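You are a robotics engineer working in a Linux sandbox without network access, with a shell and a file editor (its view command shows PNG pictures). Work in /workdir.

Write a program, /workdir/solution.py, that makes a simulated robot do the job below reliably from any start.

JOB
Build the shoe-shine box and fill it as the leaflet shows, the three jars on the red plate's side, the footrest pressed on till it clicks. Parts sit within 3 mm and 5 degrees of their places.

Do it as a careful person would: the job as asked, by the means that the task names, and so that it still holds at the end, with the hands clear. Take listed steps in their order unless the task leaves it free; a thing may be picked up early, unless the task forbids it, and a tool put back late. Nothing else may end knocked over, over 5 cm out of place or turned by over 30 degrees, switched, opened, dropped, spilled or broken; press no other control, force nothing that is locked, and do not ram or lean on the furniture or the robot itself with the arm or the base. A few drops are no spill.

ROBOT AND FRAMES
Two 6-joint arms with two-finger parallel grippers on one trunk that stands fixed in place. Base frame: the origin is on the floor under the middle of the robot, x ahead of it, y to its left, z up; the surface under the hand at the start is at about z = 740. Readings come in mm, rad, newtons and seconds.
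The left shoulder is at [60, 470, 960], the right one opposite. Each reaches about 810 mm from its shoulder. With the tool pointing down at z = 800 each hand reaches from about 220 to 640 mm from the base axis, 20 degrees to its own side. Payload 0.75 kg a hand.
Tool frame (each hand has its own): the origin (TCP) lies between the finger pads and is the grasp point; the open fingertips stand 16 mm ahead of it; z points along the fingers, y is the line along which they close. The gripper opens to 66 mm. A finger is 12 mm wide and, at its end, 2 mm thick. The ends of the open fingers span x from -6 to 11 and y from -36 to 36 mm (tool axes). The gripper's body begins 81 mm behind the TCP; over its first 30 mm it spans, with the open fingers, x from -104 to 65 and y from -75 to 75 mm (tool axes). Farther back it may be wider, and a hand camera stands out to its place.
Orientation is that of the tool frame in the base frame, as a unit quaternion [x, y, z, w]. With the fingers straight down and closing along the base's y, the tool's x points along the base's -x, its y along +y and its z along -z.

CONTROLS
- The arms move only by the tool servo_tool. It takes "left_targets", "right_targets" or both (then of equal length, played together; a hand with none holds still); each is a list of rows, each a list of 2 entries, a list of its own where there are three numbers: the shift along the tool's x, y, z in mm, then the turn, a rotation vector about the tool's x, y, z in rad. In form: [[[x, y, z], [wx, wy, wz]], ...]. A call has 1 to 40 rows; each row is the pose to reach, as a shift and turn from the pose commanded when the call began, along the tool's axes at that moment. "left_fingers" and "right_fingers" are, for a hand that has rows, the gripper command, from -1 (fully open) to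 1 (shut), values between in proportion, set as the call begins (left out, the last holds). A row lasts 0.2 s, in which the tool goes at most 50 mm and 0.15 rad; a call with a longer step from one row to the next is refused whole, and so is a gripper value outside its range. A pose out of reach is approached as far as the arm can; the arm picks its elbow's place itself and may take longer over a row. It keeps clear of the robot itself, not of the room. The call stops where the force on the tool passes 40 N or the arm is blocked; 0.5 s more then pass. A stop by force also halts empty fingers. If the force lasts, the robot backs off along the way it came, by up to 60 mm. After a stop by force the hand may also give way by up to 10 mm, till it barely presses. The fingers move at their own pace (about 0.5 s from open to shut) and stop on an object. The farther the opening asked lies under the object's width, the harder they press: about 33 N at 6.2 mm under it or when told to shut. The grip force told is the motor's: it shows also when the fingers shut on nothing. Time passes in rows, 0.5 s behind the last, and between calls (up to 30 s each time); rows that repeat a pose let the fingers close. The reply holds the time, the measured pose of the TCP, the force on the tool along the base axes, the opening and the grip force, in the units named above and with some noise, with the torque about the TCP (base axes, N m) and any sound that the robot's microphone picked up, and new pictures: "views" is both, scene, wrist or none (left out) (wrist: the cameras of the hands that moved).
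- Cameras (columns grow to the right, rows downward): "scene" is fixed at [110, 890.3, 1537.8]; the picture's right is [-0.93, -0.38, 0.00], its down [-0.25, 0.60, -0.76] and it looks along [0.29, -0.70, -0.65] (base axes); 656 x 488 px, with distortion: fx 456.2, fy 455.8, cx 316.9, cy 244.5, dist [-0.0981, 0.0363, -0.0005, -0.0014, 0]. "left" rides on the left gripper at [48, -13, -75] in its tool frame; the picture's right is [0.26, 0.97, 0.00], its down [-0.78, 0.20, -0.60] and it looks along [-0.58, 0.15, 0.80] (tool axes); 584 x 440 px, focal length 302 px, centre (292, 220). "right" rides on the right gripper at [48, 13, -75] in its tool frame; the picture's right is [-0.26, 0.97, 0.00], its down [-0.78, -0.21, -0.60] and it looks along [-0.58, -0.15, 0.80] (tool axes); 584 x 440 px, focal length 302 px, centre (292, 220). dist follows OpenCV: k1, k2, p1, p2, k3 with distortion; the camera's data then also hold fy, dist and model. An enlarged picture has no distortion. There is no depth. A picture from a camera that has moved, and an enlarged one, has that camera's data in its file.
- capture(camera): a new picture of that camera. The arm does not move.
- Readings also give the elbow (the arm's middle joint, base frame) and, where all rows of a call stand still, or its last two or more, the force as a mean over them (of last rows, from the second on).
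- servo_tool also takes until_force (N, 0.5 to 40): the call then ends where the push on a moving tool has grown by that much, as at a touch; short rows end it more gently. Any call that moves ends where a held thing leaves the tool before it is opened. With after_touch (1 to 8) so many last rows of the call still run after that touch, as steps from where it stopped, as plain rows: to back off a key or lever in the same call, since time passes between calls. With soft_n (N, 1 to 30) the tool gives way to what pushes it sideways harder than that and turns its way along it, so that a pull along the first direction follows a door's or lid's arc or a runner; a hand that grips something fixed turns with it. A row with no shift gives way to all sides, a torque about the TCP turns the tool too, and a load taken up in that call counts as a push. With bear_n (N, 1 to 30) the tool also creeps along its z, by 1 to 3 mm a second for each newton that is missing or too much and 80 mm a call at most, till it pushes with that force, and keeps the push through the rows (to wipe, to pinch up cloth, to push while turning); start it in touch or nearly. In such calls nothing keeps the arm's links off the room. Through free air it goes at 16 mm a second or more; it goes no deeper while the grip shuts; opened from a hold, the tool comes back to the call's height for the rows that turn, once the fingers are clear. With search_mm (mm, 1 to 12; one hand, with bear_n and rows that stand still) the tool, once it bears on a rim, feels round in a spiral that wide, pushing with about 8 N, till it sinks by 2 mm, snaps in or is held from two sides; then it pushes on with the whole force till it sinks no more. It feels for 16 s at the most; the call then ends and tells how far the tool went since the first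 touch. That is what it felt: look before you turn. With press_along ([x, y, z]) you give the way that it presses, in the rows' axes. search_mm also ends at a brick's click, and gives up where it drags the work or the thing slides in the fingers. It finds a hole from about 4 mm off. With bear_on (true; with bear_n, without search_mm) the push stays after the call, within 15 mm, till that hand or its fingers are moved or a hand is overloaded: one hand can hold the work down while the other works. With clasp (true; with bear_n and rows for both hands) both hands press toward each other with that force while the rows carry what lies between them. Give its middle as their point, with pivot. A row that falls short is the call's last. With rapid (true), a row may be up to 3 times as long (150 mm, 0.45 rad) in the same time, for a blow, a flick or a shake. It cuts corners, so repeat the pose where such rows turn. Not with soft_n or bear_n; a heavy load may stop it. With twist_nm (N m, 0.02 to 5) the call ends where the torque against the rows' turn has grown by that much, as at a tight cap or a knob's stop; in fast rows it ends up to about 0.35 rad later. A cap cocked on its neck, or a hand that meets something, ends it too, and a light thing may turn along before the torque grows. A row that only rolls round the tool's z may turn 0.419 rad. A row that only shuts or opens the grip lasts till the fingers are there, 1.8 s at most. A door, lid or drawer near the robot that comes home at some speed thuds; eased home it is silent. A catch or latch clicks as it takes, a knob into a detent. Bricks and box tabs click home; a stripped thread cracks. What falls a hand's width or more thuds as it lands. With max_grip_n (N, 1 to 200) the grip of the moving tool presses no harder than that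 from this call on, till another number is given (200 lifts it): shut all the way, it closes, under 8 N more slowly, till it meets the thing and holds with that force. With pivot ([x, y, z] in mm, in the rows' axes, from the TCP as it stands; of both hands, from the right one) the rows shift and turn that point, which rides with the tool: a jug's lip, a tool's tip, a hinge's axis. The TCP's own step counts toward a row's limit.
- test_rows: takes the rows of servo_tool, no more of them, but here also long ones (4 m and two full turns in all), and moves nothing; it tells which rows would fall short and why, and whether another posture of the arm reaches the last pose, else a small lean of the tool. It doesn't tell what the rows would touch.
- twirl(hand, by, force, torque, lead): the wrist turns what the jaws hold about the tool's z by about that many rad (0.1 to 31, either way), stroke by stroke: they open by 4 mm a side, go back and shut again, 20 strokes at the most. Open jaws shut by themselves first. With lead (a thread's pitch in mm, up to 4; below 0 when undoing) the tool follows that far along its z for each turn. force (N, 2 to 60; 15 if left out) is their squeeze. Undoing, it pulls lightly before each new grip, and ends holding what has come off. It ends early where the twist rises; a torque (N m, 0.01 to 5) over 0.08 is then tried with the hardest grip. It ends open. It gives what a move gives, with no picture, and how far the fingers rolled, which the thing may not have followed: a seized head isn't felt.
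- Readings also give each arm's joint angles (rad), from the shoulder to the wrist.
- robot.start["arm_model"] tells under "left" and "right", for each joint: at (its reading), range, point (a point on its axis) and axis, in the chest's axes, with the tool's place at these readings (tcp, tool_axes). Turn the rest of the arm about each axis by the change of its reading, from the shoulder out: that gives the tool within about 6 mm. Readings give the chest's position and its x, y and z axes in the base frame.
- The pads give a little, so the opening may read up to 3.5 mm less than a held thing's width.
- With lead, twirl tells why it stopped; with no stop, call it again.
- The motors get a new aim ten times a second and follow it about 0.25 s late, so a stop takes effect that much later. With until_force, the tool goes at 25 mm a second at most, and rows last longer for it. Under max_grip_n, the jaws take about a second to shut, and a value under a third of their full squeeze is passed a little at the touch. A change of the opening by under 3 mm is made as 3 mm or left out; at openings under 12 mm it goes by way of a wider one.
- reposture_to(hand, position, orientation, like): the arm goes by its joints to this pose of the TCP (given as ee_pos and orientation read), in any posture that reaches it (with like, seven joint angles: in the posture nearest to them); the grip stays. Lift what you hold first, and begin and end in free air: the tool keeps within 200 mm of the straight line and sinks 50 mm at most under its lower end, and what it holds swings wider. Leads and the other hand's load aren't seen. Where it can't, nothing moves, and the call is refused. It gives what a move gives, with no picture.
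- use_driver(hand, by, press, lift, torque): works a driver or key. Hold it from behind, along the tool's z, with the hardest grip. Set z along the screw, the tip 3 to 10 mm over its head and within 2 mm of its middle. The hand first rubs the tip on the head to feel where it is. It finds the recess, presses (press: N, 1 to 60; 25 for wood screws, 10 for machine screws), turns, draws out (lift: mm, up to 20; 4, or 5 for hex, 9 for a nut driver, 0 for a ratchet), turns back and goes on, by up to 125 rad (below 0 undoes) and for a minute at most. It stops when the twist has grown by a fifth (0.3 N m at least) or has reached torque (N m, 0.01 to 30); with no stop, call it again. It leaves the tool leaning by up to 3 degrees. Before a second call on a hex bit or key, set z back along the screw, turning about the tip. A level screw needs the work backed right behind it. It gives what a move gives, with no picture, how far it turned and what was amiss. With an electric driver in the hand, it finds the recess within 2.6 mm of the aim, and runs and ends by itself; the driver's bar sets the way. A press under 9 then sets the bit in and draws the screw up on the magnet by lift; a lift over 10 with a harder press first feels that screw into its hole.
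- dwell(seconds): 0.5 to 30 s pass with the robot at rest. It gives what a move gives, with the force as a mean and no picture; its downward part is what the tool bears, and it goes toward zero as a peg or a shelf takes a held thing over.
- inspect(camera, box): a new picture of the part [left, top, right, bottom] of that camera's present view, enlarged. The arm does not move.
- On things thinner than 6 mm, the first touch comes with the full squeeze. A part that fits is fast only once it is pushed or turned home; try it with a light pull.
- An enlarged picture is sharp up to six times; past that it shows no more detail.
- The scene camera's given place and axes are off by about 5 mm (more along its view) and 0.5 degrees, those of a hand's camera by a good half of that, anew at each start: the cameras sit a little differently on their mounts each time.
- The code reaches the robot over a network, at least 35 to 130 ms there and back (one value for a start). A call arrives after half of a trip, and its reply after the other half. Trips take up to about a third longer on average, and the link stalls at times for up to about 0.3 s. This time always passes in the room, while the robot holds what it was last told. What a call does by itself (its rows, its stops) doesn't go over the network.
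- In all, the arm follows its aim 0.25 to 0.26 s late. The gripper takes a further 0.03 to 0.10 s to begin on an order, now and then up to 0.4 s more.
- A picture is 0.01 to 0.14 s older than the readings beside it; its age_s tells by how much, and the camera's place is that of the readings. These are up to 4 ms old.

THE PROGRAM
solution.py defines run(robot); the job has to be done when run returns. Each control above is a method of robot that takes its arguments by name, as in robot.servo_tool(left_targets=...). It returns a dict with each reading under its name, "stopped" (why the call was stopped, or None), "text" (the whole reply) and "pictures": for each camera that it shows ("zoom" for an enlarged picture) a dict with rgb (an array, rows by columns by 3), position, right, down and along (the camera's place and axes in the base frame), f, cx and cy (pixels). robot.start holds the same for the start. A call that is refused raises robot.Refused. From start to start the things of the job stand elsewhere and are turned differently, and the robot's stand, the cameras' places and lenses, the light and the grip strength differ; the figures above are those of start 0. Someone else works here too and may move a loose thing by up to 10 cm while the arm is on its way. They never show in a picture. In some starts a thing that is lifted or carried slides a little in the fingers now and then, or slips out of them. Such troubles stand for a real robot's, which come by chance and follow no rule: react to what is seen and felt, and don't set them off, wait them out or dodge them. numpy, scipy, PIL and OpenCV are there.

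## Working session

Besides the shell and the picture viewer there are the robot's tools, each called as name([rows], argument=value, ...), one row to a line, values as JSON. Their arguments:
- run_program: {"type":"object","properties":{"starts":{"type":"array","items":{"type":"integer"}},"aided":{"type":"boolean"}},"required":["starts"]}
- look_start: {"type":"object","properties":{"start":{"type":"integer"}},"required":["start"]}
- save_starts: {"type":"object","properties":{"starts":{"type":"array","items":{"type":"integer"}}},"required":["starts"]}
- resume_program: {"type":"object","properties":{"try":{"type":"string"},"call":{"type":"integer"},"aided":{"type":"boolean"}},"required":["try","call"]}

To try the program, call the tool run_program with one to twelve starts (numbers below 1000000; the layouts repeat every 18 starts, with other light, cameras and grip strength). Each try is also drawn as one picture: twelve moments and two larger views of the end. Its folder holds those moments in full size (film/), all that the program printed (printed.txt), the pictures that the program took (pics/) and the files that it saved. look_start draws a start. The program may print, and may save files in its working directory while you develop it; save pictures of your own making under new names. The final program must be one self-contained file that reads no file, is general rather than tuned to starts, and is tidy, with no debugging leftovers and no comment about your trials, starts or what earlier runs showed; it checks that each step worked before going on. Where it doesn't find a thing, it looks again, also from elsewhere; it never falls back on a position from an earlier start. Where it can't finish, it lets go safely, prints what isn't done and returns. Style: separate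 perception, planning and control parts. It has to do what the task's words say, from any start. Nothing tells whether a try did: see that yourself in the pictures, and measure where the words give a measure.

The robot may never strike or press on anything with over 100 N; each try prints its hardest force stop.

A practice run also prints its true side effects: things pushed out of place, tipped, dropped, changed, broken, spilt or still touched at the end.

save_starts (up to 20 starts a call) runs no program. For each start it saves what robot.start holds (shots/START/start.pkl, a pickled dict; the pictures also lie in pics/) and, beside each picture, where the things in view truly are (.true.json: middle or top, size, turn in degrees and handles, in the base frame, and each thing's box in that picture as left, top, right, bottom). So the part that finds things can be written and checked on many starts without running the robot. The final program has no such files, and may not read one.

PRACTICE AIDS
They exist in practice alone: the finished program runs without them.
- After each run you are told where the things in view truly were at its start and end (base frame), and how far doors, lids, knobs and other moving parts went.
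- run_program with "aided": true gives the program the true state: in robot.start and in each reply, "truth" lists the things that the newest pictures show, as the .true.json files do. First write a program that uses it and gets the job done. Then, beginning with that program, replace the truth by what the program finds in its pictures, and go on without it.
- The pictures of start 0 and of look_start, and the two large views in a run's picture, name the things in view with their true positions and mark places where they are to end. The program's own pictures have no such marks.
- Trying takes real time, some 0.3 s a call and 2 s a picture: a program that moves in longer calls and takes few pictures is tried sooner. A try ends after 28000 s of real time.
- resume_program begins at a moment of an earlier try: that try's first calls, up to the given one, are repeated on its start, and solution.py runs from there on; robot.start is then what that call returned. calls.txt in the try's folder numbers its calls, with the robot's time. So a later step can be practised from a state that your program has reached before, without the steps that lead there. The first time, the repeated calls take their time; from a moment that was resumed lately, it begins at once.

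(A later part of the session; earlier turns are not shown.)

```bash
cd /workdir; cat src/k_moves.py
```

```text
# ======================================================================================
# Control: going and looking
# ======================================================================================

SURVEY = {
    "left": ((400, 100, 1020, -25, -10), (400, 130, 950, -40, 15), (300, 100, 1020, -25, -10), (400, 100, 960, 0, -25),
             (500, 220, 1020, -75, -10), (350, 340, 1020, -25, -25), (400, 520, 1020, -25, -25),
             (400, 520, 960, 0, -25), (550, 400, 960, 75, -25), (400, 340, 1020, 0, -25), (330, 200, 980, 5, 30)),
    "right": ((350, -80, 1020, 0, -10), (400, -60, 950, 40, 15), (300, -80, 1020, 25, -10), (500, -130, 980, 75, 5),
              (350, -260, 1020, 25, -10), (300, -260, 1020, -10, -10), (450, -320, 1020, 0, -25),
              (550, -320, 1020, 75, -10), (600, -440, 960, 75, -10), (570, -500, 960, 40, -5),
              (350, -440, 960, 25, -25)),
}


def survey_postures(side):
    return np.array([joints_for(side, pose(tool_turn(heading * RAD, lean * RAD), place))
                     for *place, heading, lean in SURVEY[side]])


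class Scout:
    """Moves the arms about the scene and keeps the scene up to date with their cameras."""

    def __init__(self, robot):
        self.rig = Rig(robot)
        self.belief, self.arms = self.rig.belief, self.rig.arms
        self.scene = Scene(self.belief)
        self.planner = Planner(self.rig, self.scene)

    def try_go(self, arm, posture):
        for margin in (14.0, 7.0):
            path = self.planner.route(arm, posture, margin)
            if path is not None:
                return arm.follow(path)
        return False

    def go(self, arm, T, alone=True):
        """Takes the tool to a pose, moving the other arm out of the way if need be."""
        other, posture = self.rig.other(arm), arm.tool.readings_for(T)
        ways = np.linspace(arm.q, posture, 12)
        if alone and other.held is None and Space(other.bodies, ()).arm(arm, ways).min() < 20:
            self.park(other)
        if not (self.try_go(arm, posture) or self.try_go(arm, posture)):
            raise Setback(f"the {arm.side} arm finds no way")

    def park(self, arm):
        posture = joints_for(arm.side, pose(FINGERS_DOWN, (330, -HANDED[arm.side] * 450, 1030)))
        if norm(arm.q - posture) > 0.1:
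            self.try_go(arm, posture)

    def look(self, arm, bodies, focus=None):
        """Takes a picture, enlarged round the points `focus` if given, and fits the bodies to it.

        Gives the picture and those of the bodies that it showed.
        """
        picture = self.rig.picture(arm, None if focus is None else View(arm.camera, []).frame(focus))
        seen = [body for body in bodies if self.scene.see(body, picture, body.slack())]
        if self.scene.floor.misses > 2:
            raise Lost(self.scene.floor)
        return picture, seen

    def shoot(self, arm, postures):
        """Pictures, one after another, from those of some postures that the arm gets to."""
        if len(postures):
            self.park(self.rig.other(arm))
        for posture in postures:
            if self.try_go(arm, posture):
                arm.grip(FULL_GAP)
                yield self.rig.picture(arm)

    def fit_floor(self, arm, shots, anew):
        """Takes in the floor as it shows in some shots; gives the share of its edges that fit."""
        floor, fitting, expected = self.scene.floor, 0, 0
        for n, (q, picture) in enumerate(shots):
            arm.tool.note(q, self.belief)
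            if anew and n == 0:
                self.scene.locate_floor([picture])
            match = self.scene.see(floor, picture, least=0.5)
            fitting += match.support * match.count if match else 0
            expected += match.count if match else len(Edges(picture, floor, self.scene.things, floor))
        return fitting / (expected + 40)

    def calibrate(self, arm, shots, floor_known):
        """Learns an arm's errors from the floor in its shots, each a posture and a picture.

        One false match would mislead all later ones, so it begins with different shots till they agree.
        """
        now, before, best = arm.q, self.belief.save(), (0.25, self.belief.save())
        for anew, first in itertools.product((False, True)[not floor_known:], range(min(len(shots), 4))):
            self.belief.restore(before)
            agreement = self.fit_floor(arm, shots[first:] + shots[:first], anew)
            say('calibrate', arm.side, anew, first, '%.2f' % agreement)
            if agreement > best[0] + 0.1 * (anew and floor_known):
                best = agreement, self.belief.save()
            if agreement > 0.6:
                break
        self.belief.restore(best[1])
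        for q, picture in shots:
            arm.tool.note(q, self.belief)
            self.scene.see(self.scene.floor, picture, least=0.55)
            picture.keep(self.belief)
        arm.tool.note(now, self.belief)

    def survey_shots(self, arm):
        return [(arm.q, picture) for picture in self.shoot(arm, survey_postures(arm.side))]

    def survey(self):
        """Finds the arms' errors and all the things on the table."""
        pictures = []
        for arm in self.arms:
            shots = self.survey_shots(arm)
            arm.camera.grey = table_tint([picture for _, picture in shots])
            for _, picture in shots:
                picture.relight(arm.camera.grey)
            for (_, picture), finger in itertools.product(shots[:2], arm.fingers.values()):
                self.scene.see(finger, picture, least=0.45)
            self.calibrate(arm, shots, floor_known=bool(pictures))
            pictures += [picture for _, picture in shots]
        self.scene.find_kit(pictures)
        self.scene.floor.misses = 0
        for picture in pictures:
            self.belief.remove(picture.camera)
        return pictures

    def collect(self, postures):
        """Pictures to keep, from the postures `postures(arm)` of each free arm."""
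        return [picture.keep(self.belief) for arm in self.arms if arm.held is None
                for picture in self.shoot(arm, postures(arm))]

    def search(self, place, hints, thorough=False):
        """Checks the things round a place and looks for the missing ones: there, then all over the table."""
        scene, pictures = self.scene, self.collect(lambda arm: self.planner.overviews(arm, place))
        scene.review(pictures)
        dump((self, pictures), 'search%d.pkl' % REC.n)
        if not thorough:
            scene.find_strays(pictures, (place[:2] - 170, place[:2] + 170), 0.4, hints)
        if thorough or scene.missing(NEEDED):
            more = self.collect(lambda arm: survey_postures(arm.side) + self.planner.rng.normal(size=6) * 0.05)
            scene.review(more)
            pictures += more
            dump((self, pictures), 'search%d.pkl' % REC.n)
            scene.find_strays(pictures, TABLE_AREA, 0.28, hints)
        say('searched', {k.name: n for k, n in scene.missing(NEEDED).items()}, [(b.kind.name, untwist(b.world())) for b in scene.things[-1:]])
        for picture in pictures:
            self.belief.remove(picture.camera)

    def find_plate(self):
        """Looks at the floor's near side, and turns its frame so that the red plate is at -y."""
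        floor = self.scene.floor
        if floor.world()[0, 1] < 0:
            self.belief.turn(floor, pose(rot_z(np.pi)))
        side = np.array([(x, -98, z) for x in np.linspace(-35, 35, 15) for z in (-5, -8, -11)])
        for arm, back in itertools.product(self.arms, (60, 30)):
            spot = apply(floor.world(), (0, -98, 0)) + (-back, -40 * HANDED[arm.side], 150)
            try:
                self.go(arm, pose(tool_turn(20 * RAD * HANDED[arm.side], 15 * RAD), spot))
            except Setback:
                continue
            if not self.look(arm, [floor])[1]:
                continue
            points = apply(floor.world(), side)
            picture, _ = self.look(arm, [], points)
            points = points[picture.shows(points, self.scene.things, floor)]
            if len(points) > 10:
                tints = picture.tint(picture.sample(picture.project(points[None])[0]))
                red, tan = (colour_share(colour, tints).mean() for colour in ("red", "tan"))
                if abs(red - tan) > 0.3:
                    self.belief.turn(floor, pose(rot_z(np.pi * (tan > red))))
                    return
        raise Lost(floor)


class Watch:
    """The free hand's camera, kept on a thing that the other hand brings to its `mates`."""

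    def __init__(self, scout, holder, mates, points, last):
        self.scout, self.holder, self.body, self.points = scout, holder, holder.held, points
        lookout = Lookout(scout.planner, holder, mates, points, last)
        self.arm, self.subjects, self.postures = lookout.arm, lookout.subjects, iter(lookout)
        self.arm.grip(FULL_GAP)

    def _shows_it(self):
        focus = np.r_[self.points, apply(self.body.world(), self.body.shape.spots)]
        return self.body in self.scout.look(self.arm, self.subjects, focus)[1]

    def look_anew(self, times=1):
        """Looks from further viewpoints, until so many have shown the thing."""
        for posture in itertools.islice(self.postures, times + 3):
            times -= self.scout.try_go(self.arm, posture) and self._shows_it()
            if not times:
                return True
        return self.body in self.scout.look(self.holder, self.subjects)[1]

    def look(self):
        """Looks again after a move that may have knocked the thing; tells whether it was seen."""
        held = self.holder.held is self.body
        self.scout.belief.loosen(self.body, swivel(self.body) if held else wobble(self.body, 1.0))
        return self._shows_it() or self.look_anew()


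# ======================================================================================
# Control: taking, carrying and leaving things
# ======================================================================================

class Mover(Scout):
    def reaches(self, arm, T):
        posture = arm.tool.readings_for(T)
        return joint_room(posture) > 0 and Space(self.planner.standing()).arm(arm, posture[None])[0] > 8

    def sight_on(self, arm, body, grasp):
        """Brings the hand before a thing, looking at it on the way."""
        for back in (2.2 * BACK_OFF, BACK_OFF):
            stop = body.world() @ grasp.T @ shift(z=-back)
            if back > BACK_OFF and not self.reaches(arm, stop):
                continue
            self.go(arm, stop)
            picture, seen = self.look(arm, [body])
            if not seen and (back == BACK_OFF or in_sight(body, picture, self.scene.things)[1] > 0.3):
                raise Lost(body)
            if seen and norm((inverse(stop) @ body.world() @ grasp.T)[:2, 3]) > 12:
                raise Setback(f"the {body.kind.name} has moved")
            if seen and not self.scene.check_turn(body, picture):
                raise Setback(f"the {body.kind.name} is turned otherwise")

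    def close_in(self, arm, body, grasp):
        """Brings the open fingers round a thing: aims them just before it, then goes in straight."""
        backs = np.linspace(BACK_OFF, 0, 16)
        way, wide = body.world() @ grasp.T @ shift(z=-backs), min(FULL_GAP, grasp.opening + 10)
        roomy = Space([b for b in self.scene.things if b is not body]).hand(way[::3], wide).min() > 7
        before = backs[max(0, np.argmin(Space([body], ()).hand(way, 0) > 5) - 1)]
        arm.grip(wide if roomy else grasp.opening)
        self.sight_on(arm, body, grasp)
        unhindered = arm.reach(body.world() @ grasp.T @ shift(z=-before), 1.5)
        unhindered = unhindered and arm.glide(body.world() @ grasp.T, step=4)
        if unhindered:
            self.look(arm, [body])
        if not (unhindered and arm.reach(body.world() @ grasp.T, 1.5, 2)):
            self.withdraw(arm, arm.gap)
            raise Setback(f"the hand does not get round the {body.kind.name}")

    def take(self, arm, body, grasp):
        """Takes hold of a thing, which may be in the other hand."""
        self.close_in(arm, body, grasp)
        opening = arm.gap
        arm.grip(0)
        if not max(2, 0.75 * grasp.width - 3) < arm.gap < grasp.width + 3.5:
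            self.withdraw(arm, opening)
            raise Lost(body)
        self.belief.attach(body, arm.tool)
        self.belief.loosen(body, leeway(0.7, 1.5, 0.7, 1.5, 1.5, 2.5, at=grasp.T))
        arm.held = body
        if body.kind.round:
            self.belief.turn(body, pose(rot_z(np.arctan2(-body.T[1, 0], body.T[1, 1]))))

    def check_hold(self, arm):
        """Looks how the thing sits in the hand, where it may have slid down or swung round."""
        body, tool = arm.held, arm.tool.T
        picture, _ = self.look(arm, [self.scene.floor])
        down, pad = -unit(tool[2, :3] * (1, 0, 1)), shift(2.5, 0, 11)
        starts = [tool @ pad @ pose(rot_y(angle * RAD), slide * down) @ inverse(pad) @ body.T
                  for slide, angle in itertools.product((0, 11, 22), (0, -15, 15, -35, 35)) if slide or angle]
        if not self.scene.see(body, picture, body.slack(), starts):
            self.belief.loosen(body, swivel(body, 2))
        elif not self.scene.check_turn(body, picture):
            raise Setback(f"the {body.kind.name} is turned otherwise")

    def pick(self, arm, body, grasp):
        self.park(self.rig.other(arm))
        self.take(arm, body, grasp)
        arm.glide(shift(z=40) @ arm.tool.T, free=False)
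        self.check_hold(arm)

    def withdraw(self, arm, opening):
        arm.grip(opening)
        arm.glide(arm.tool.T @ shift(z=-BACK_OFF), free=False)

    def let_go(self, arm, support):
        """Leaves the held thing on its support (None: the table) and draws the hand back."""
        arm.relax()
        body, arm.held = arm.held, None
        self.belief.attach(body, support)
        if body.kind.round and tilt_of(body.world()) < 0.3:
            body.put(righted(body))
        self.belief.loosen(body, leeway(0.7, 0.7, 0.5, 1, 1, 1))
        self.withdraw(arm, arm.gap + 14)

    def require_room(self, arm, place, rise):
        """Makes sure that the hand, as it holds its thing now, can leave it at a pose in the floor's frame."""
        places = self.scene.floor.world() @ place[None]
        if stop_costs(arm, places, [arm.grasp], rise, Space(self.planner.standing()), AT_LAST).min() == np.inf:
            raise Setback(f"the {arm.held.kind.name} has slid in the fingers")

    def bring(self, arm, place, rise, height, mates, points):
        """Carries the held thing to some height over a pose in the floor's frame; gives a watch on it."""
        body, floor = arm.held, self.scene.floor
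        self.go(arm, shift(z=height) @ floor.world() @ place @ inverse(body.T))
        self.check_hold(arm)
        self.require_room(arm, place, rise)
        watch = Watch(self, arm, mates, apply(floor.world(), points), floor.world() @ place @ inverse(body.T))
        if not watch.look_anew():
            raise Setback(f"the {body.kind.name} cannot be made out in the hand")
        return watch

    def touch_down(self, arm, T, depths):
        """Lowers the tool to ever greater depths under a pose, until it stays behind."""
        for depth in depths:
            if not arm.glide(shift(z=-depth) @ T, step=3, free=False) or arm.tool.T[2, 3] > T[2, 3] - depth + 2:
                break

    def set_down(self, arm, place, rise, within=4.0):
        """Lowers the held thing until it rests at a pose given in the floor's frame."""
        body, floor, corners = arm.held, self.scene.floor, np.vstack(arm.held.shape.corners)

        def tool_at(height):
            return shift(z=height) @ floor.world() @ place @ inverse(body.T)

        watch = self.bring(arm, place, rise, rise + 12, [floor], apply(place, [body.shape.middle]))
        watch.look_anew()
        arm.glide(tool_at(rise + 6), tool_at(7), step=5, free=False)
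        watch.look()
        for _ in range(3):
            arm.glide(tool_at(5), step=3, free=False)
            for _ in range(3):
                if norm((arm.tool.T - tool_at(0))[:2, 3]) > 0.7:
                    arm.glide(tool_at(4), step=3, free=False)
            self.touch_down(arm, tool_at(0), (2, 5, 8, 11))
            watch.look()
            off = apply(body.world(), corners) - apply(floor.world() @ place, corners)
            low = apply(body.world(), corners)[:, 2].min() - apply(floor.world() @ place, corners)[:, 2].min()
            say('set down', off.mean(0), 'low %.1f' % low, 'tilt %.1f' % (tilt_of(body.world()) / RAD))
            if low > 10:
                raise Setback(f"the {body.kind.name} does not go down")
            if norm(off[corners[:, 2].argsort()[:16]].mean(0)[:2]) < within:
                break
        return watch

    def put_away(self, arm):
        """Sets the held thing down at a free spot or, failing that, on whatever lies below it."""
        try:
            stage = Transfer(self.planner, arm.held, None).best_stage(arm)[1]
            if stage is None:
                raise Setback(f"there is no place for the {arm.held.kind.name}")
            self.set_down(arm, inverse(self.scene.floor.world()) @ stage, STAGE_RISE)
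        except Lost:
            raise
        except Setback:
            lowest = apply(arm.held.world(), np.vstack(arm.held.shape.corners))[:, 2].min()
            self.touch_down(arm, arm.tool.T, np.arange(6, lowest - TABLE_Z + 25, 6))
        self.let_go(arm, None)

    def hand_over(self, giver, grasp, meeting):
        body = giver.held
        self.go(giver, meeting)
        self.check_hold(giver)
        self.take(self.rig.other(giver), body, grasp)
        giver.held = None
        self.withdraw(giver, giver.gap + 14)
        self.check_hold(self.rig.other(giver))

    def move_aside(self, body, offset):
        """Takes a thing and sets it down again a little way off."""
        places, grasps = np.array([body.world(), shift(*offset) @ body.world()]), grasps_of(body.kind)
        turns, space = pose(rot_z(body.kind.same)), Space(self.planner.standing(body))
        costs = np.array([stop_costs(arm, places[:, None] @ turns, grasps, 30, space).sum(0) for arm in self.arms])
        costs += [grasp.cost for grasp in grasps]
        if costs.min() == np.inf:
            raise Setback(f"the {body.kind.name} cannot be moved aside")
        side, turn, k = np.unravel_index(costs.argmin(), costs.shape)
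        arm = self.arms[side]
        self.pick(arm, body, Grasp(turns[turn] @ grasps[k].T, grasps[k].width))
        self.set_down(arm, inverse(self.scene.floor.world()) @ places[1], 20)
        self.let_go(arm, None)

    def hook_in(self, arm):
        """Puts the shut fingertips into a near hole of the floor; gives the tool's pose there."""
        floor, hook = self.scene.floor, self.planner.hook(arm)
        arm.grip(FULL_GAP / 2)
        self.go(arm, shift(z=40) @ floor.world() @ hook, alone=False)
        if not self.look(arm, [floor])[1]:
            raise Lost(floor)
        arm.grip(0)
        for _ in range(5):
            arm.reach(shift(z=11) @ floor.world() @ hook, 1.5)
            arm.glide(floor.world() @ hook, step=3, free=False)
            if (arm.tool.T - floor.world() @ hook)[2, 3] < 3:
                return floor.world() @ hook
        raise Setback("the fingertips do not go into the floor's hole")

    def drag_floor(self, offset):
        """Draws the bare floor along with the shut fingertips in its two near holes."""
        floor, length, way = self.scene.floor, norm(offset), unit(offset)
        hooks = {arm: self.hook_in(arm) for arm in self.arms}
        for _ in range(int(length / 3) + 10):
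            gone = min((arm.tool.T - hooks[arm])[:2, 3] @ way for arm in self.arms)
            if gone > length + 1:
                break
            for arm in self.arms:
                arm.strive(shift(*way * min(gone + 6, length + 5)) @ hooks[arm])
        say('drag', [(arm.tool.T - hooks[arm])[:3, 3] for arm in self.arms], [a.force for a in self.arms])
        for arm in self.arms:
            arm.relax()
        self.belief.loosen(floor, leeway(3, 3, 0.1, 0.05, 0.05, 1.5))
        drawn = np.mean([(arm.tool.T - hooks[arm])[:2, 3] for arm in self.arms], axis=0) - 2 * way
        floor.put(shift(*drawn) @ floor.T)
        for arm in self.arms:
            arm.glide(shift(z=70) @ arm.tool.T, free=False)
            arm.grip(FULL_GAP)
        if not all([self.look(arm, [floor])[1] for arm in self.arms]):
            raise Lost(floor)
```

```bash
cd /workdir; cat src/j_control.py src/l_fitting.py; cat dev/x5.py dev/x6.py dev/x8.py
```

```text
# ======================================================================================
# Control: the arms
# ======================================================================================

class Setback(Exception):
    """A step did not work; it may work when it is tried again."""


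class Lost(Setback):
    """A thing is not where it was taken to be."""

    def __init__(self, body):
        super().__init__(f"the {body.kind.name} is not where it was")
        self.body = body


class Arm:
    """One arm, steered by its joints so that their sag and friction can be allowed for."""

    STEP, TURN = 45.0, 0.14
    STIFFNESS = vec(43, 265, 227, 10, 37, 10.4) * 1e3

    def __init__(self, rig, side):
        self.rig, self.side = rig, side
        self.tool = Linkage(side)
        self.camera = Camera(CAMERA_MOUNT[side], self.tool)
        self.fingers = {sign: Body(FINGER[sign], parent=self.tool) for sign in (-1, 1)}
        self.links = {1: Body(UPPER_LINK), 2: Body(LOWER_LINK)}
        self.bodies = [*self.fingers.values(), Body(PALM, parent=self.tool), *self.links.values()]
        rig.belief.add(self.tool, Linkage.SPREAD)
        rig.belief.add(self.camera, spread(2.3, 2.3, 2.3, 0.18, 0.18, 0.18))
        self.aim, self.command, self.reply, self.heading = None, None, None, np.ones(6)
        self.trim = {1: np.zeros(6), -1: np.zeros(6)}
        self.gap, self.force, self.held, self.shut = FULL_GAP, np.zeros(3), None, False

    @property
    def q(self):
        return self.tool.q

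    @property
    def grasp(self):
        """How the hand holds its thing now."""
        return Grasp(inverse(self.held.T), self.gap)

    def note(self, reply):
        side = self.side
        q = np.delete(reply[side + "_joint angles"], 2)
        T = pose(Rotation.from_quat(reply[side + "_orientation"]).as_matrix(), reply[side + "_ee_pos"])
        weight = 1 / vec(0.12, 0.12, 0.12, 1e-3, 1e-3, 1e-3)
        J = adjoint(inverse(T)) @ joint_motions(side, q) * weight[:, None]
        miss = untwist(inverse(tool_pose(side, q)) @ T) * weight
        self.tool.note(q + np.linalg.solve(J.T @ J + np.eye(6) / 4e-4 ** 2, J.T @ miss), self.rig.belief)
        self.gap, self.force = reply[side + "_finger_gap"], vec(*reply[side + "_ft_force"])
        for sign, finger in self.fingers.items():
            finger.T = shift(y=sign * self.gap / 2)
        frames = joint_frames(side, self.q + self.tool.offsets(self.q))
        for k, link in self.links.items():
            link.T = frames[k]

    def lag(self, q, heading):
        """How far each joint's aim has to lead it while it moves that way."""
        load = weight_torques(q)[1]
        middle = vec(0, -3.8 - 3 * load, -6.5, 0, -0.9, 0)
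        half = vec(2.5, 10.8 + 1.3 * load, 6.5, 2.6, 3.4, 2.0)
        return 1e-3 * (middle + heading * half) + ((1 + heading) * self.trim[1] + (1 - heading) * self.trim[-1]) / 2

    def take_over(self):
        """Sets the robot's aim anew, after it has dropped the last one."""
        self.aim = self.q + self.lag(self.q, 0 * self.heading)
        T = tool_pose(self.side, self.aim)
        self.command = pose(T[:3, :3], T[:3, 3].round(1))
        try:
            self.rig.call("reposture_to", hand=self.side, position=self.command[:3, 3].tolist(),
                          orientation=Rotation.from_matrix(T[:3, :3]).as_quat().tolist(),
                          like=np.insert(self.aim, 2, 0).tolist())
        except self.rig.robot.Refused:
            self.aim = self.q.copy()
            self.command = tool_pose(self.side, self.q)

    def send(self, aims, hold=1, **options):
        """Plays joint aims as rows; tells whether the arm went through all of them."""
        rows, last = [], self.aim
        for aim in aims:
            way = tool_pose(self.side, np.linspace(last, aim, 9))
            steps = np.array([untwist(T) for T in inverse(way[:-1]) @ way[1:]])
            count = int(8 * max(norm(steps[:, :3], 1).max() / self.STEP, norm(steps[:, 3:], 1).max() / self.TURN)) + 1
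            rows += list(np.linspace(last, aim, count + 1)[1:])
            last = aim
        rows += [last] * hold
        for first in range(0, len(rows), 40):
            batch = np.array(rows[first:first + 40])
            steps = np.array([untwist(T) for T in inverse(self.command) @ tool_pose(self.side, batch)])
            steps = np.c_[steps[:, :3].round(1), steps[:, 3:].round(4)]
            options[self.side + "_targets"] = steps.reshape(-1, 2, 3).tolist()
            self.reply = self.rig.call("servo_tool", **options)
            self.aim, self.command = batch[-1], self.command @ twist(steps[-1])
            cut_short = self.reply["stopped"] or any("out of reach" in key for key in self.reply)
            if cut_short:
                self.take_over()
            for arm in self.rig.arms:
                if arm.held is not None and arm.gap < 2:
                    raise Lost(arm.held)
            if cut_short:
                return False
        return True

    def follow(self, path, free=True, hold=1, **options):
        """Moves through postures. After a `free` move, one that touched nothing, it learns the lags."""
        if self.aim is None:
            self.take_over()
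        start, aims = self.q, []
        turning, aim = start.copy(), start + self.lag(start, self.heading)
        aim = self.aim.clip(aim - 0.02, aim + 0.02)
        for q in path:
            moves = (q - turning) * self.heading
            reverses = moves < -3e-4
            self.heading = np.where(reverses, -self.heading, self.heading)
            if reverses.any():
                aims.append(np.where(reverses, turning + 0.7 * self.lag(turning, self.heading)
                                     + 0.3 * self.lag(turning, 0 * self.heading), aim))
            active = np.abs(moves) > 3e-4
            turning = np.where(active, q, turning)
            aim = np.where(active, q + self.lag(q, self.heading), aim)
            aims.append(aim)
        if not self.send(aims, hold, **options):
            return False
        if free:
            miss = (self.aim - self.q - self.lag(self.q, self.heading)).clip(-0.008, 0.008)
            gain = np.where(np.abs(self.q - start) > 1.5e-3, 0.3, 0.0)
            for way, trim in self.trim.items():
                trim += miss * gain * np.where(self.heading == way, 1.0, 0.2)
        return True

    def glide(self, *poses, step=8.0, **options):
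        """Moves the tool in straight lines through some poses, as far as the joints allow."""
        path, last = [], self.tool.T
        for T in poses:
            way = untwist(inverse(last) @ T)
            count = int(max(norm(way[:3]), 100 * norm(way[3:])) / step) + 1
            path += [last @ twist(way * share) for share in np.arange(1, count + 1) / count]
            last = T
        path = self.tool.readings_for(np.array(path))
        within = np.logical_and.accumulate(joint_room(path) > min(joint_room(self.q), 0) - 0.025)
        return self.follow(path[within], **options) and within.all()

    def reach(self, T, within, tries=3, **options):
        """Glides gently to a pose, and again while it is farther off than that; tells whether it stayed unhindered."""
        return all(norm((self.tool.T - T)[:3, 3]) < within or self.glide(T, step=3, **options) for _ in range(tries))

    def push(self, point, force):
        """Bears with a force on what the hand touches at a point; tells whether the robot went along."""
        J = joint_motions(self.side, self.q + self.tool.offsets(self.q))
        torques = J.T @ np.r_[force, np.cross(point, force)]
        aim = self.q + self.lag(self.q, np.tanh(torques / self.STIFFNESS / 0.005)) + torques / self.STIFFNESS
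        return self.send(np.linspace(self.aim, aim, 4)[1:], hold=2)

    def strive(self, T):
        """Moves the aim on by most of what the tool lacks of a pose, so that its push builds up."""
        self.send([self.aim + 0.7 * (self.tool.readings_for(T) - self.q)])

    def relax(self):
        """Takes the aim back to where the arm is, so that it presses on nothing."""
        self.send([self.q + self.lag(self.q, 0 * self.heading)])

    def grip(self, gap):
        """Sets the opening; at 0 the fingers shut with their full force."""
        if self.aim is None:
            self.take_over()
        if gap == 0 or self.shut or abs(gap - self.gap) > 1:
            self.shut = gap == 0
            self.send([self.aim], hold=2, **{self.side + "_fingers": round(1 - 2 * min(gap / FULL_GAP, 1), 3)})


class Rig:
    """The robot: its two arms and their cameras."""

    def __init__(self, robot):
        self.robot, self.belief, self.clicks = robot, Belief(), 0
        self.arms = [Arm(self, side) for side in SIDES]
        self.note(robot.start)

    def note(self, reply):
        self.clicks += any(word in str(reply.get("heard")) for word in ("snap", "click"))
        if "left_ee_pos" in reply:
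            for arm in self.arms:
                arm.note(reply)

    def call(self, control, **arguments):
        reply = getattr(self.robot, control)(**arguments)
        self.note(reply)
        return reply

    def other(self, arm):
        return self.arms[arm is self.arms[0]]

    def picture(self, arm, box=None):
        """A picture from a hand's camera, or an enlarged one of the part `box` of its view."""
        if box is None:
            data = self.call("capture", camera=arm.side)["pictures"][arm.side]
        else:
            data = self.call("inspect", camera=arm.side, box=box)["pictures"]["zoom"]
        return Picture(data, arm.camera, [*arm.fingers.values(), *self.other(arm).bodies])


# ======================================================================================
# Control: fitting a part
# ======================================================================================

class Fitting:
    """Lowers a held part into its mates by light pecks, each from a hover that is well aimed.

    A board goes in one end ahead, and is kept away from the back of the groove that it is to enter.
    """

    HOVER = 2.5

    def __init__(self, mover, box, arm, goal):
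        self.mover, self.box, self.arm, self.goal, self.body = mover, box, arm, goal, arm.held
        self.board, self.mates = goal.kind in BOARDS, [mate.body for mate in box.mates(goal)]
        self.dip, self.inside = (4.2, 2.2) if self.board else (0.0, 4.5)
        self.spare = self.board * (2.0 if goal.mate is POST else 1.3)
        self.seated, self.clicks = goal.rise - (2.8 if goal.kind is FOOTREST else 1.6), arm.rig.clicks
        self.lead = int(inverse(self.body.T)[0, 3] < 0)
        self.lean, self.aside, self.watch = np.zeros((2, 3)), np.zeros((2, 3)), None

    def depths(self):
        """How far each end of the part is down in its mate."""
        return self.goal.rise - self.box.misfit(self.goal, self.body)[:, 2]

    def tool_at(self, depth):
        """The tool's pose that holds the part's middle so far down in its mates."""
        ends = self.lean * ramp(depth, 30, 10) + self.aside
        part = upright(*ends.mean(0)[:2], self.goal.rise - depth, (ends[1, 1] - ends[0, 1]) / (2 * self.goal.span))
        dip = (2 * self.lead - 1) * self.dip * ramp(depth, 20, 9)
        return self.box.place(self.goal) @ part @ pose(rot_y(dip / self.goal.span)) @ inverse(self.body.T)

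    def off(self, depth):
        """How far the part's ends are from where they are to be at that depth."""
        back = inverse(self.box.place(self.goal))
        return apply(back @ self.body.world(), self.goal.ends) - apply(back @ self.tool_at(depth) @ self.body.T, self.goal.ends)

    def approach(self):
        """Brings the part just over its place, and measures how it and its mates stand."""
        goal, scene = self.goal, self.box.scene
        for mate in self.mates:
            scene.settle(mate, 0.9)
        self.watch = self.mover.bring(self.arm, goal.T, goal.rise, goal.rise + 24, self.mates or [scene.floor] * 2,
                                      apply(goal.T, goal.mouths))
        for height in (11, 6):
            self.arm.glide(self.tool_at(-self.dip - height), step=3)
        if not (self.watch.look() and self.watch.look_anew()):
            raise Setback(f"the {self.body.kind.name} cannot be made out in the hand")

    def hover(self, depth, ends, free):
        """Holds the part at a depth, with some of its ends well aimed."""
        for k in range(7 if free else 4):
            unhindered = self.arm.glide(self.tool_at(depth), step=3, free=free)
            x, y, z = np.abs(self.off(depth)[ends]).max(0)
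            miss = max(x - self.spare / 3, y, z / 4) / (2.5 if self.goal.kind is RAIL else 1)
            if miss < 0.35 + (0.05 if free else 0.1) * k or not unhindered:
                break
        say('   hover', k, self.off(depth).ravel().round(1), 'aside', self.aside[:, :2].ravel().round(1), 'lean', self.lean[:, :2].ravel().round(1))
        if miss > 5:
            raise Setback(f"the {self.body.kind.name} cannot be brought over its place")

    def press(self, depth):
        """Lowers the part to a depth, or pushes lightly if it doesn't get there."""
        for beyond in (0.0, 1.5, 3.0):
            self.arm.glide(self.tool_at(depth + beyond), step=3, free=False)
            if self.off(depth)[:, 2].mean() < 1.0:
                break

    def peck(self, caught, stuck):
        """One try to get further down; the more often the part has caught, the more it dodges."""
        depths = self.depths()
        out = depths < self.inside
        dodge = np.clip(0.3 * (caught - 1), 0, 1.5) * vec(np.cos(2.4 * caught) * (not self.board), np.sin(2.4 * caught), 0)
        self.aside = np.outer(out if out.any() else (stuck, stuck), dodge)
        if out.all():
            self.lean = self.box.lean(self.goal)
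            self.aside[:, 0] -= (2 * self.lead - 1) * self.spare
            self.hover(-self.HOVER - self.dip, [self.lead] if self.board else [0, 1], True)
            self.press(self.inside + 2 - self.dip)
        elif out.any():
            self.lead = int(out[0])
            self.aside[:, 0] += (2 * self.lead - 1) * self.spare * 0.7
            self.hover(self.dip - self.HOVER, out, False)
            self.press(self.inside + 2 + self.dip)
        else:
            if stuck:
                self.hover(depths.mean() - self.HOVER, [0, 1], False)
            self.press(min(depths.mean() + (4 if stuck else 12), self.goal.rise + 1.5))

    def clicked(self):
        return self.goal.kind is FOOTREST and self.arm.rig.clicks > self.clicks

    def press_home(self):
        """Bears on the part ever harder, until it clicks or is seen to be right down after the hardest push."""
        point, start = self.box.place(self.goal)[:3, 3], self.arm.tool.T[:3, 3]
        for force in (10, 14, 18, 23, 28, 33):
            if self.clicked() or norm(self.arm.tool.T[:3, 3] - start) > 6 or not self.arm.push(point, -force * UP):
                break
            say('push', force, self.arm.force, self.depths())
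        self.arm.relax()
        if not (self.clicked() or (self.watch.look() and self.depths().mean() > self.goal.rise - 0.6)):
            raise Setback(f"the {self.body.kind.name} does not click")

    def lower(self):
        """Works the part down to its seat."""
        caught = 0
        for _ in range(24):
            before = self.depths()
            self.peck(caught, caught > 0)
            say('   at', self.box.misfit(self.goal, self.body).ravel().round(1))
            seen = self.watch.look()
            depths, astray = self.depths(), np.abs((self.box.misfit(self.goal, self.body) - self.lean)[:, 1]).max()
            say(self.goal.kind.name, self.box.misfit(self.goal, self.body).ravel().round(1), self.arm.force, 'hand', (untwist(self.body.T)/spread(1,1,1,1,1,1)).round(1))
            if self.clicked() or (seen and astray < 6 and depths.min() > self.seated):
                return
            if not seen or caught > 5 or astray > 6:
                break
            entered = (depths >= self.inside).sum() > (before >= self.inside).sum()
            deeper = before.min() >= self.inside and depths.min() > before.min() + 2
            caught = 0 if entered or deeper else caught + 1
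            if caught % 3 == 2:
                self.mover.require_room(self.arm, self.goal.T, 0)
                self.watch.look_anew()
        for mate in self.mates:
            self.box.scene.settle(mate, 0.0)
        raise Setback(f"the {self.body.kind.name} does not go in")

def resume(robot,ck):
    Recorder(robot,int(ck[-8:-4])); M=undump('/workdir/runs/'+ck)
    for a in M.arms: a.__dict__.setdefault('shut',a.held is not None)
    M.__dict__.setdefault('patience',30); M.rig.__dict__.setdefault('clicks',0); M.planner.__dict__.setdefault('whim',0.)
    if not hasattr(M.scene,'rack'): M.scene.rack=[Body(RACK,b.T) for b in M.scene.things if b.kind in BOARDS and b.parent is None]
    old=M.box; M.box=Box(M.scene); M.transfer=None if not any(a.held for a in M.arms) else M.transfer
    for g,o in zip(M.box.goals,old.goals):
        g.body=o.body
        if g.body: g.body.seat,g.body.play=g.T,g.play
        if M.transfer and M.transfer.goal is o: M.transfer.goal=g
    return M
def guarded(M,*steps):
    try:
        try:
            for s in steps: s()
        except Setback as e: print('Stopped:',e); checkpoint(M,'FAIL '+repr(e))
        M.finish()
    except Enough: print('enough')
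    except Exception as e:
        checkpoint(M,'CRASH '+repr(e)); print(''.join(traceback.format_exc().splitlines(True)[-9:]))

def run(robot):
    if isinstance(robot,globals().get('Mock',int)):
        M=resume(robot,'scenes/%s_ck0000.pkl'%sys.argv[1]); guarded(M,M.find_plate,lambda:M.persist(M.make_room),M.build)
    else:
        M=Builder(Recorder(robot)); guarded(M,M.prepare,M.build)

def run(robot):
    global LAST
    ck,LAST=open('/workdir/dev/ck.txt').read().split()[:2]; LAST=int(LAST)
    M=resume(robot,ck); guarded(M,M.build)
```

```bash
cd /workdir; cat src/f_search.py
```

```text
# ======================================================================================
# Perception: finding things
# ======================================================================================

TABLE_AREA = (vec(230, -640), vec(860, 700))
FALLEN_DOUBTS = (4.0, 3.0, 4.0, 5.0)


def resting(kind, turn, height):
    """The pose of a thing that is turned so and rests at that height, centred on the origin."""
    corners = np.vstack(kind.shape.corners) @ turn.T
    middle = turn @ kind.shape.middle
    return pose(turn, (-middle[0], -middle[1], height - corners[:, 2].min()))


def righted(body):
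    """The pose of a round thing that was let go on its rim and has come to stand."""
    T = body.world()
    return upright(*(T[:3, 3] - UP * body.shape.high[0] * np.sin(tilt_of(T))), yaw_of(T))


def upturned(kind, T):
    """The pose of a thing that fills the same room as at T, but the other way up."""
    return T @ pose(p=kind.shape.middle) @ pose(rot_y(np.pi)) @ pose(p=-kind.shape.middle)


def camera_doubt(belief, picture, T, reference=None):
    """The covariance with which the doubt of a picture's camera blurs the pose T in `reference`."""
    through = adjoint(inverse(T) @ picture.camera.world())
    return through @ belief.doubt(picture.camera, reference) @ through.T + 1e-9 * np.eye(6)


class Chart:
    """How strongly a colour shows, taking many pictures together, in the space over the table."""

    CELL = 3.0

    def __init__(self, colour, pictures, known, area):
        self.pictures, self.low = pictures, area[0]
        self.size = tuple(((area[1] - area[0]) / self.CELL).astype(int))
        self.images = []
        for p in pictures:
            fresh = p.beside([body for body in known if body.kind.colour == colour])
            weight = p.unscreened * (0.3 + 0.7 * fresh)
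            share = colour_share(colour, p.tint(p.smooth)) * (0.4 + 0.6 * fresh)
            self.images.append(np.uint8(255 * np.dstack([share * weight, weight, p.sight(known)])))

    def layer(self, z):
        sums = np.zeros((*self.size[::-1], 2), np.float32)
        plane = np.array([[self.CELL, 0, self.low[0]], [0, self.CELL, self.low[1]], [0, 0, z], [0, 0, 1]])
        for p, image in zip(self.pictures, self.images):
            H = np.c_[np.eye(3, 2) * p.focal, np.r_[p.centre, 1]] @ inverse(p.camera.world())[:3] @ plane
            depth = H[2, 0] * np.arange(self.size[0]) + H[2, 1] * np.arange(self.size[1])[:, None] + H[2, 2]
            seen = cv2.warpPerspective(image, H, self.size, flags=cv2.WARP_INVERSE_MAP) / np.float32(255)
            weight = (depth > 30) * (depth < REMOTE * seen[..., 2] + 12) * (250 / np.maximum(depth, 200)) ** 3
            sums += np.float32(weight)[..., None] * seen[..., :2]
        return sums[..., 0] / (sums[..., 1] + 0.03)

    def _stencils(self, kind, rest):
        """For some heights, the chart's layer and a stencil: positive in the thing, negative round it."""
        half = int((kind.shape.radius + 14) / self.CELL)
        x, y = np.meshgrid(*[np.arange(-half, half + 1) * self.CELL] * 2)
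        stencils = []
        for z in np.quantile(apply(rest, kind.shape.spots)[:, 2], (0.25, 0.6, 0.93)):
            points = apply(inverse(rest), np.c_[x.ravel(), y.ravel(), np.full(x.size, z)])
            distance = kind.shape.distance(points).reshape(x.shape)
            inside, outside = distance < 1, (distance > 4) & (distance < 14)
            stencils.append((self.layer(z), np.float32(inside / (inside.sum() + 1) - 0.7 * outside / outside.sum())))
        return half, stencils

    def peaks(self, kind, rest):
        """The poses, turned and shifted from `rest`, at which the colours suggest such a thing."""
        half, stencils = self._stencils(kind, rest)
        period = 2 * np.pi / (max(len(kind.same), len(kind.alike)) if abs(rest[2, 2]) > 0.9 else 1)
        best, yaws = np.zeros((2, *self.size[::-1]), np.float32)
        for yaw in np.linspace(0, period, int(period * kind.shape.radius / 9) + 1, endpoint=False):
            turn = cv2.getRotationMatrix2D((half, half), -yaw / RAD, 1)
            score = sum(cv2.filter2D(layer, -1, cv2.warpAffine(s, turn, s.shape), borderType=cv2.BORDER_CONSTANT)
                        for layer, s in stencils) / len(stencils)
            yaws[score > best] = yaw
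            best = np.maximum(best, score)
        rows, columns = np.nonzero((best == cv2.dilate(best, np.ones((9, 9), np.uint8))) & (best > 0.1))
        order = np.argsort(-best[rows, columns])[:60]
        return [upright(*(self.low + self.CELL * vec(c, r)), 0, yaws[r, c]) @ rest
                for r, c in zip(rows[order], columns[order])]

    def lumps(self, kind):
        """Poses of any tilt and height at which the colours suggest such a thing, the best first."""
        rng, shape = np.random.default_rng(0), kind.shape
        origin, cell = np.r_[self.low, TABLE_Z], vec(self.CELL, self.CELL, 5)
        volume = np.pad([self.layer(TABLE_Z + 5 * k) for k in range(1, 34)], ((1, 1), (0, 0), (0, 0))).T
        volume[..., 0] = -1
        shell = rng.uniform(shape.low - 14, shape.high + 14, (1000, 3))
        shell = shell[np.abs(shape.distance(shell) - 9) < 5][:len(shape.spots)]

        def values(poses, points):
            cells = ((apply(poses, points - shape.middle) - origin) / cell + 0.5).astype(int)
            return volume.ravel("F")[np.ravel_multi_index(np.moveaxis(cells, -1, 0), volume.shape, "clip", "F")]

        strength = volume.clip(0, None).ravel() ** 4 + 1e-9
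        seeds = np.unravel_index(rng.choice(volume.size, 200, p=strength / strength.sum()), volume.shape)
        poses = pose(np.eye(3), origin + cell * np.transpose(seeds))
        for size in np.r_[8, np.geomspace(2, 0.12, 22)]:
            steps = rng.normal(size=(16, 6)) * np.repeat((12 * min(size, 1), 0.4 * size), 3)
            tries = poses[:, None] @ np.array([np.eye(4), *map(twist, steps)])
            scores = values(tries, shape.spots).mean(2) - 0.7 * values(tries, shell).clip(0, None).mean(2)
            poses = tries[np.arange(len(poses)), scores.argmax(1)]
        best = []
        for T in poses[np.argsort(-scores.max(1))[:60]]:
            if all(overlap(Body(kind, T @ pose(p=-shape.middle)), Body(kind, other)) < 0.7 for other in best):
                best.append(T @ pose(p=-shape.middle))
        return best


def in_sight(body, picture, blockers):
    """The pixels of those of a body's spots that the picture shows, and their share of all."""
    points = apply(body.world(), body.shape.spots)
    seen = picture.shows(points, blockers, body)
    return picture.project(points[seen])[0], seen.mean()


def best_pictures(body, pictures, blockers, count, least=0.0):
    """The pictures that show most of a body, and largest, and more than the share `least` of it."""
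    shares = vec(*[in_sight(body, p, blockers)[1] for p in pictures])
    sizes = vec(*[p.focal / max(p.project(body.world()[:3, 3])[1], 150) for p in pictures])
    worth = shares ** 1.5 * sizes * (shares > least)
    return [pictures[k] for k in np.argsort(worth)[::-1][:count] if worth[k] > 0.1]


def colour_fill(body, picture, blockers):
    """The share of a body, as far as it is in sight, that shows its colour."""
    pixels, share = in_sight(body, picture, blockers)
    return float(colour_share(body.kind.colour, picture.tint(picture.sample(pixels[None]))).mean()) if share else 0.0


def overlap(a, b):
    """The share of the body a that lies inside the body b."""
    return float((b.shape.distance(apply(inverse(b.world()) @ a.world(), a.shape.spots)) < 1).mean())


class Guess:
    """A thing that may be there, fitted to the pictures that show it best."""

    def __init__(self, belief, kind, T, doubt, pictures, blockers):
        self.body = body = Body(kind, T)
        self.pictures = best_pictures(body, pictures, blockers, 4)
        fit = fill = count = 0
        for picture in self.pictures:
            both = doubt + camera_doubt(belief, picture, body.T)
            match = Match(body, picture, both, blockers)
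            fit += match.support * match.count - 0.5 * match.strain ** 2
            fill += match.count * colour_fill(Body(kind, match.T), picture, blockers)
            count += match.count
            if match.good:
                body.T = body.T @ twist(doubt @ np.linalg.solve(both, untwist(inverse(body.T) @ match.T)))
                gained = np.linalg.solve(np.eye(6) + match.information @ both, match.information)
                doubt = doubt - doubt @ gained @ doubt
        self.support, self.fill = fit / (count + 10), fill / (count + 1)
        self.score = self.support * (0.5 + 0.5 * self.fill)


class Scene:
    """The things on the table, as far as they are known."""

    def __init__(self, belief):
        self.belief, self.floor = belief, Body(FLOOR)
        self.things, self.rack, self.footprints = [self.floor], [], np.zeros((0, 2))
        belief.add(self.floor, np.zeros(6))

    def all(self, kind):
        return [body for body in self.things if body.kind is kind]

    def missing(self, wanted):
        """How many of the wanted things (kind: number) are not known."""
        return {kind: number - len(self.all(kind)) for kind, number in wanted.items() if len(self.all(kind)) < number}

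    def on_table(self, points):
        """Which points lie among the places where things have stood, and so over the table."""
        edges = ConvexHull(np.r_[self.footprints, apply(self.floor.T, FLOOR.shape.spots)[:, :2]]).equations
        return (points[..., :2] @ edges[:, :2].T + edges[:, 2]).max(-1) < 8

    def vacant(self, body):
        return all(max(overlap(body, other), overlap(other, body)) < 0.25 for other in self.things)

    def see(self, body, picture, slack=None, starts=(), least=0.0):
        """Fits a body to a picture and, if it fits well, takes that in. Gives the match, or None.

        `slack` is the covariance of a move that the body may have made unnoticed, from where it is
        or from other `starts`. Such a move is believed only if clearly more edges fit after it.
        """
        doubt = self.belief.doubt(body, picture.camera)
        match = first = Match(body, picture, doubt, self.things)
        if slack is not None and first.count >= 20 and (first.support < 0.62 or first.strain > 3.5):
            def worth(m):
                return (m.support - body.kind.chance) * min(m.count, first.count) - 0.3 * m.strain ** 2

            best = worth(first)
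            for k, start in enumerate([body.home(), *starts]):
                other = Match(body, picture, doubt + slack, self.things, start)
                gain = worth(other) - (4 + 0.06 * first.count) * (2 if k else 1)
                if other.good and other.count >= 20 and gain > best:
                    match, best = other, gain
        if match.count >= 40:
            body.misses = body.misses + 1 if match.support < body.kind.chance else 0
        if not match.good or match.support < least:
            return None
        if match is not first:
            body.put(match.start)
            self.belief.loosen(body, slack)
        measured = inverse(picture.camera.world()) @ match.T
        self.belief.update(body, picture.camera, measured, match.information, match.pull)
        return match

    def settle(self, body, kept):
        """Keeps only a share of what is known of how a built-in body sits within its play."""
        body.T = body.seat @ twist(kept * untwist(inverse(body.seat) @ body.T))
        self.belief.fade(body, kept, np.zeros(6))
        self.belief.loosen(body, (1 - kept ** 2) * body.play)

    def check_turn(self, body, picture):
        """Turns a body to the likeliest of its look-alike turns; tells whether it stayed as it was."""
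        if len(body.kind.alike) == 1:
            return True
        doubt = self.belief.doubt(body, picture.camera) + leeway(*[0.3] * 6)
        turns = pose(rot_z(body.kind.alike))
        evidence = body.turn_evidence + vec(*[
            Match(body, picture, doubt, self.things, body.world() @ turn).detail_evidence() for turn in turns])
        best = evidence.argmax()
        body.turn_evidence = np.roll(evidence, -best)
        self.belief.turn(body, turns[best])
        return best == 0

    def forget(self, body):
        self.things.remove(body)
        self.belief.remove(body)

    def take(self, guess, doubts):
        """Adds a guessed thing to the scene."""
        body = guess.body
        if body.kind in REVERSIBLE and body.T[2, 2] < 0:
            body.T = upturned(body.kind, body.T)
        self.things.append(body)
        self.footprints = np.r_[self.footprints, apply(body.T, body.shape.spots)[:, :2]]
        self.belief.begin(body, level_doubt(body.T, *doubts))
        for picture in guess.pictures:
            self.see(body, picture)
        for picture in guess.pictures[::-1]:
            self.check_turn(body, picture)
        return body

    def locate_floor(self, pictures, also=()):
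        """Begins anew with the floor where the pictures show it best, turned about as it was."""
        floor, slack = self.floor, leeway(12, 12, 0.1, 0.1, 0.1, 4)
        others = [body for body in self.things if floor not in body.chain()]
        peaks = Chart(FLOOR.colour, pictures, others, TABLE_AREA).peaks(FLOOR, upright(0, 0, TABLE_Z + 20))[:4]
        places = [min(T @ pose(rot_z(HALVES)), key=lambda turned: norm(turned - floor.T)) for T in peaks]

        def worth(T):
            matches = [Match(floor, p, slack + camera_doubt(self.belief, p, T), self.things, T)
                       for p in best_pictures(Body(FLOOR, T), pictures, others, 3)]
            return sum(m.support * m.count for m in matches) / (sum(m.count for m in matches) + 100)

        floor.T = max([*also, *places], key=worth, default=floor.T)
        self.belief.begin(floor, slack)

    def choose(self, kind, count, places, pictures, doubts, least=0.3):
        """Adds the `count` things of a kind that fit the pictures best, starting from `places`."""
        guesses = [Guess(self.belief, kind, T, level_doubt(T, *doubts), pictures, self.things)
                   for place in places for T in place @ pose(rot_z(kind.alike))]
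        chosen = []
        for guess in sorted(guesses, key=lambda g: -g.score):
            if len(chosen) < count and guess.score > least and self.vacant(guess.body):
                chosen.append(self.take(guess, doubts))
        return chosen

    def _vacant_places(self, kind, places, count):
        return list(itertools.islice((T for T in places if self.vacant(Body(kind, T))), count))

    def find_standing(self, kind, count, pictures, least):
        """Looks for things that are laid out for the job, wherever the colours suggest one."""
        if kind in BOARDS:
            count -= len(self.find_in_rack(kind, count, pictures))
        if not count:
            return
        chart, places = Chart(kind.colour, pictures, self.things, TABLE_AREA), []
        for turn in [np.eye(3), rot_y(np.pi / 2)][:1 + (kind is POST)]:
            rest = resting(kind, turn, TABLE_Z + RACK_BASE * (kind in BOARDS))
            places += self._vacant_places(kind, chart.peaks(kind, rest), count + 3)
        if kind is POST:
            places += [T @ pose(rot_z(angle * RAD)) for T in places if tilt_of(T) < 0.1 for angle in (30, 60)]
        slack = 25.0 if kind is LEAFLET else 4 + kind.shape.radius / 25
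        doubts = slack, 2.0 if kind is POST else 0.7, 0.1, slack / kind.shape.radius / RAD
        self.choose(kind, count, places, pictures, doubts, least)

    def find_in_rack(self, kind, count, pictures):
        """Looks for boards in the rack's other slots, beside those that are known."""
        boards = [body.world() for body in self.things if body.kind in BOARDS]
        places = []
        for T in [board @ shift(y=slot * RACK_PITCH) for board in boards for slot in (-2, -1, 1, 2)]:
            if all(norm(T[:3, 3] - other[:3, 3]) > RACK_PITCH / 2 for other in places + boards):
                places.append(T)
        return self.choose(kind, count, places, pictures, (2.0, 0.5, 0.5, 0.7))

    def find_kit(self, pictures):
        """Looks for all the things as they are laid out, the clearest first."""
        for least in (0.42, 0.3):
            for kind, number in self.missing(KIT).items():
                self.find_standing(kind, number, pictures, least)
        self.rack = [Body(RACK, body.T) for body in self.things if body.kind in BOARDS]

    def find_strays(self, pictures, area, least, hints):
        """Looks for the missing things, which may lie any way up or at the poses `hints(kind)`."""
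        for kind, count in self.missing(NEEDED).items():
            chart = Chart(kind.colour, pictures, self.things, area)
            places = self._vacant_places(kind, chart.lumps(kind), count + 2)
            for roll, height in itertools.product((0, *kind.falls), (0, 20)):
                rest = resting(kind, rot_x(roll * RAD), TABLE_Z + height)
                places += self._vacant_places(kind, chart.peaks(kind, rest), count)
            if kind is POST:
                places += [T @ pose(rot_z(angle * RAD)) for T in places for angle in (30, 60)]
            if kind not in REVERSIBLE:
                places += [upturned(kind, T) for T in places]
            if kind in BOARDS:
                places += self._vacant_places(kind, [slot.T for slot in self.rack], 7)
            self.choose(kind, count, places + hints(kind), pictures, FALLEN_DOUBTS, least)

    def review(self, pictures):
        """Takes in where some pictures show the things, and forgets those that they should show and do not."""
        floor = self.floor
        others = [body for body in self.things if floor not in body.chain()]
        matches = [Match(floor, p, self.belief.doubt(floor, p.camera), self.things)
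                   for p in best_pictures(floor, pictures, others, 3, 0.4)]
        if floor.misses or any(match.support < 0.45 for match in matches):
            self.locate_floor(pictures, [floor.T])
        for picture in pictures:
            self.see(floor, picture)
        floor.misses = 0
        for body in [body for body in self.things if body.kind in NEEDED and body.parent in (None, floor)]:
            telling = best_pictures(body, pictures, self.things, 4, 0.3 if body.parent else 0.6)
            seen = [self.see(body, picture, body.slack()) for picture in telling]
            if len(telling) > (2 if body.parent else 1) and not any(seen):
                self.forget(body)
```

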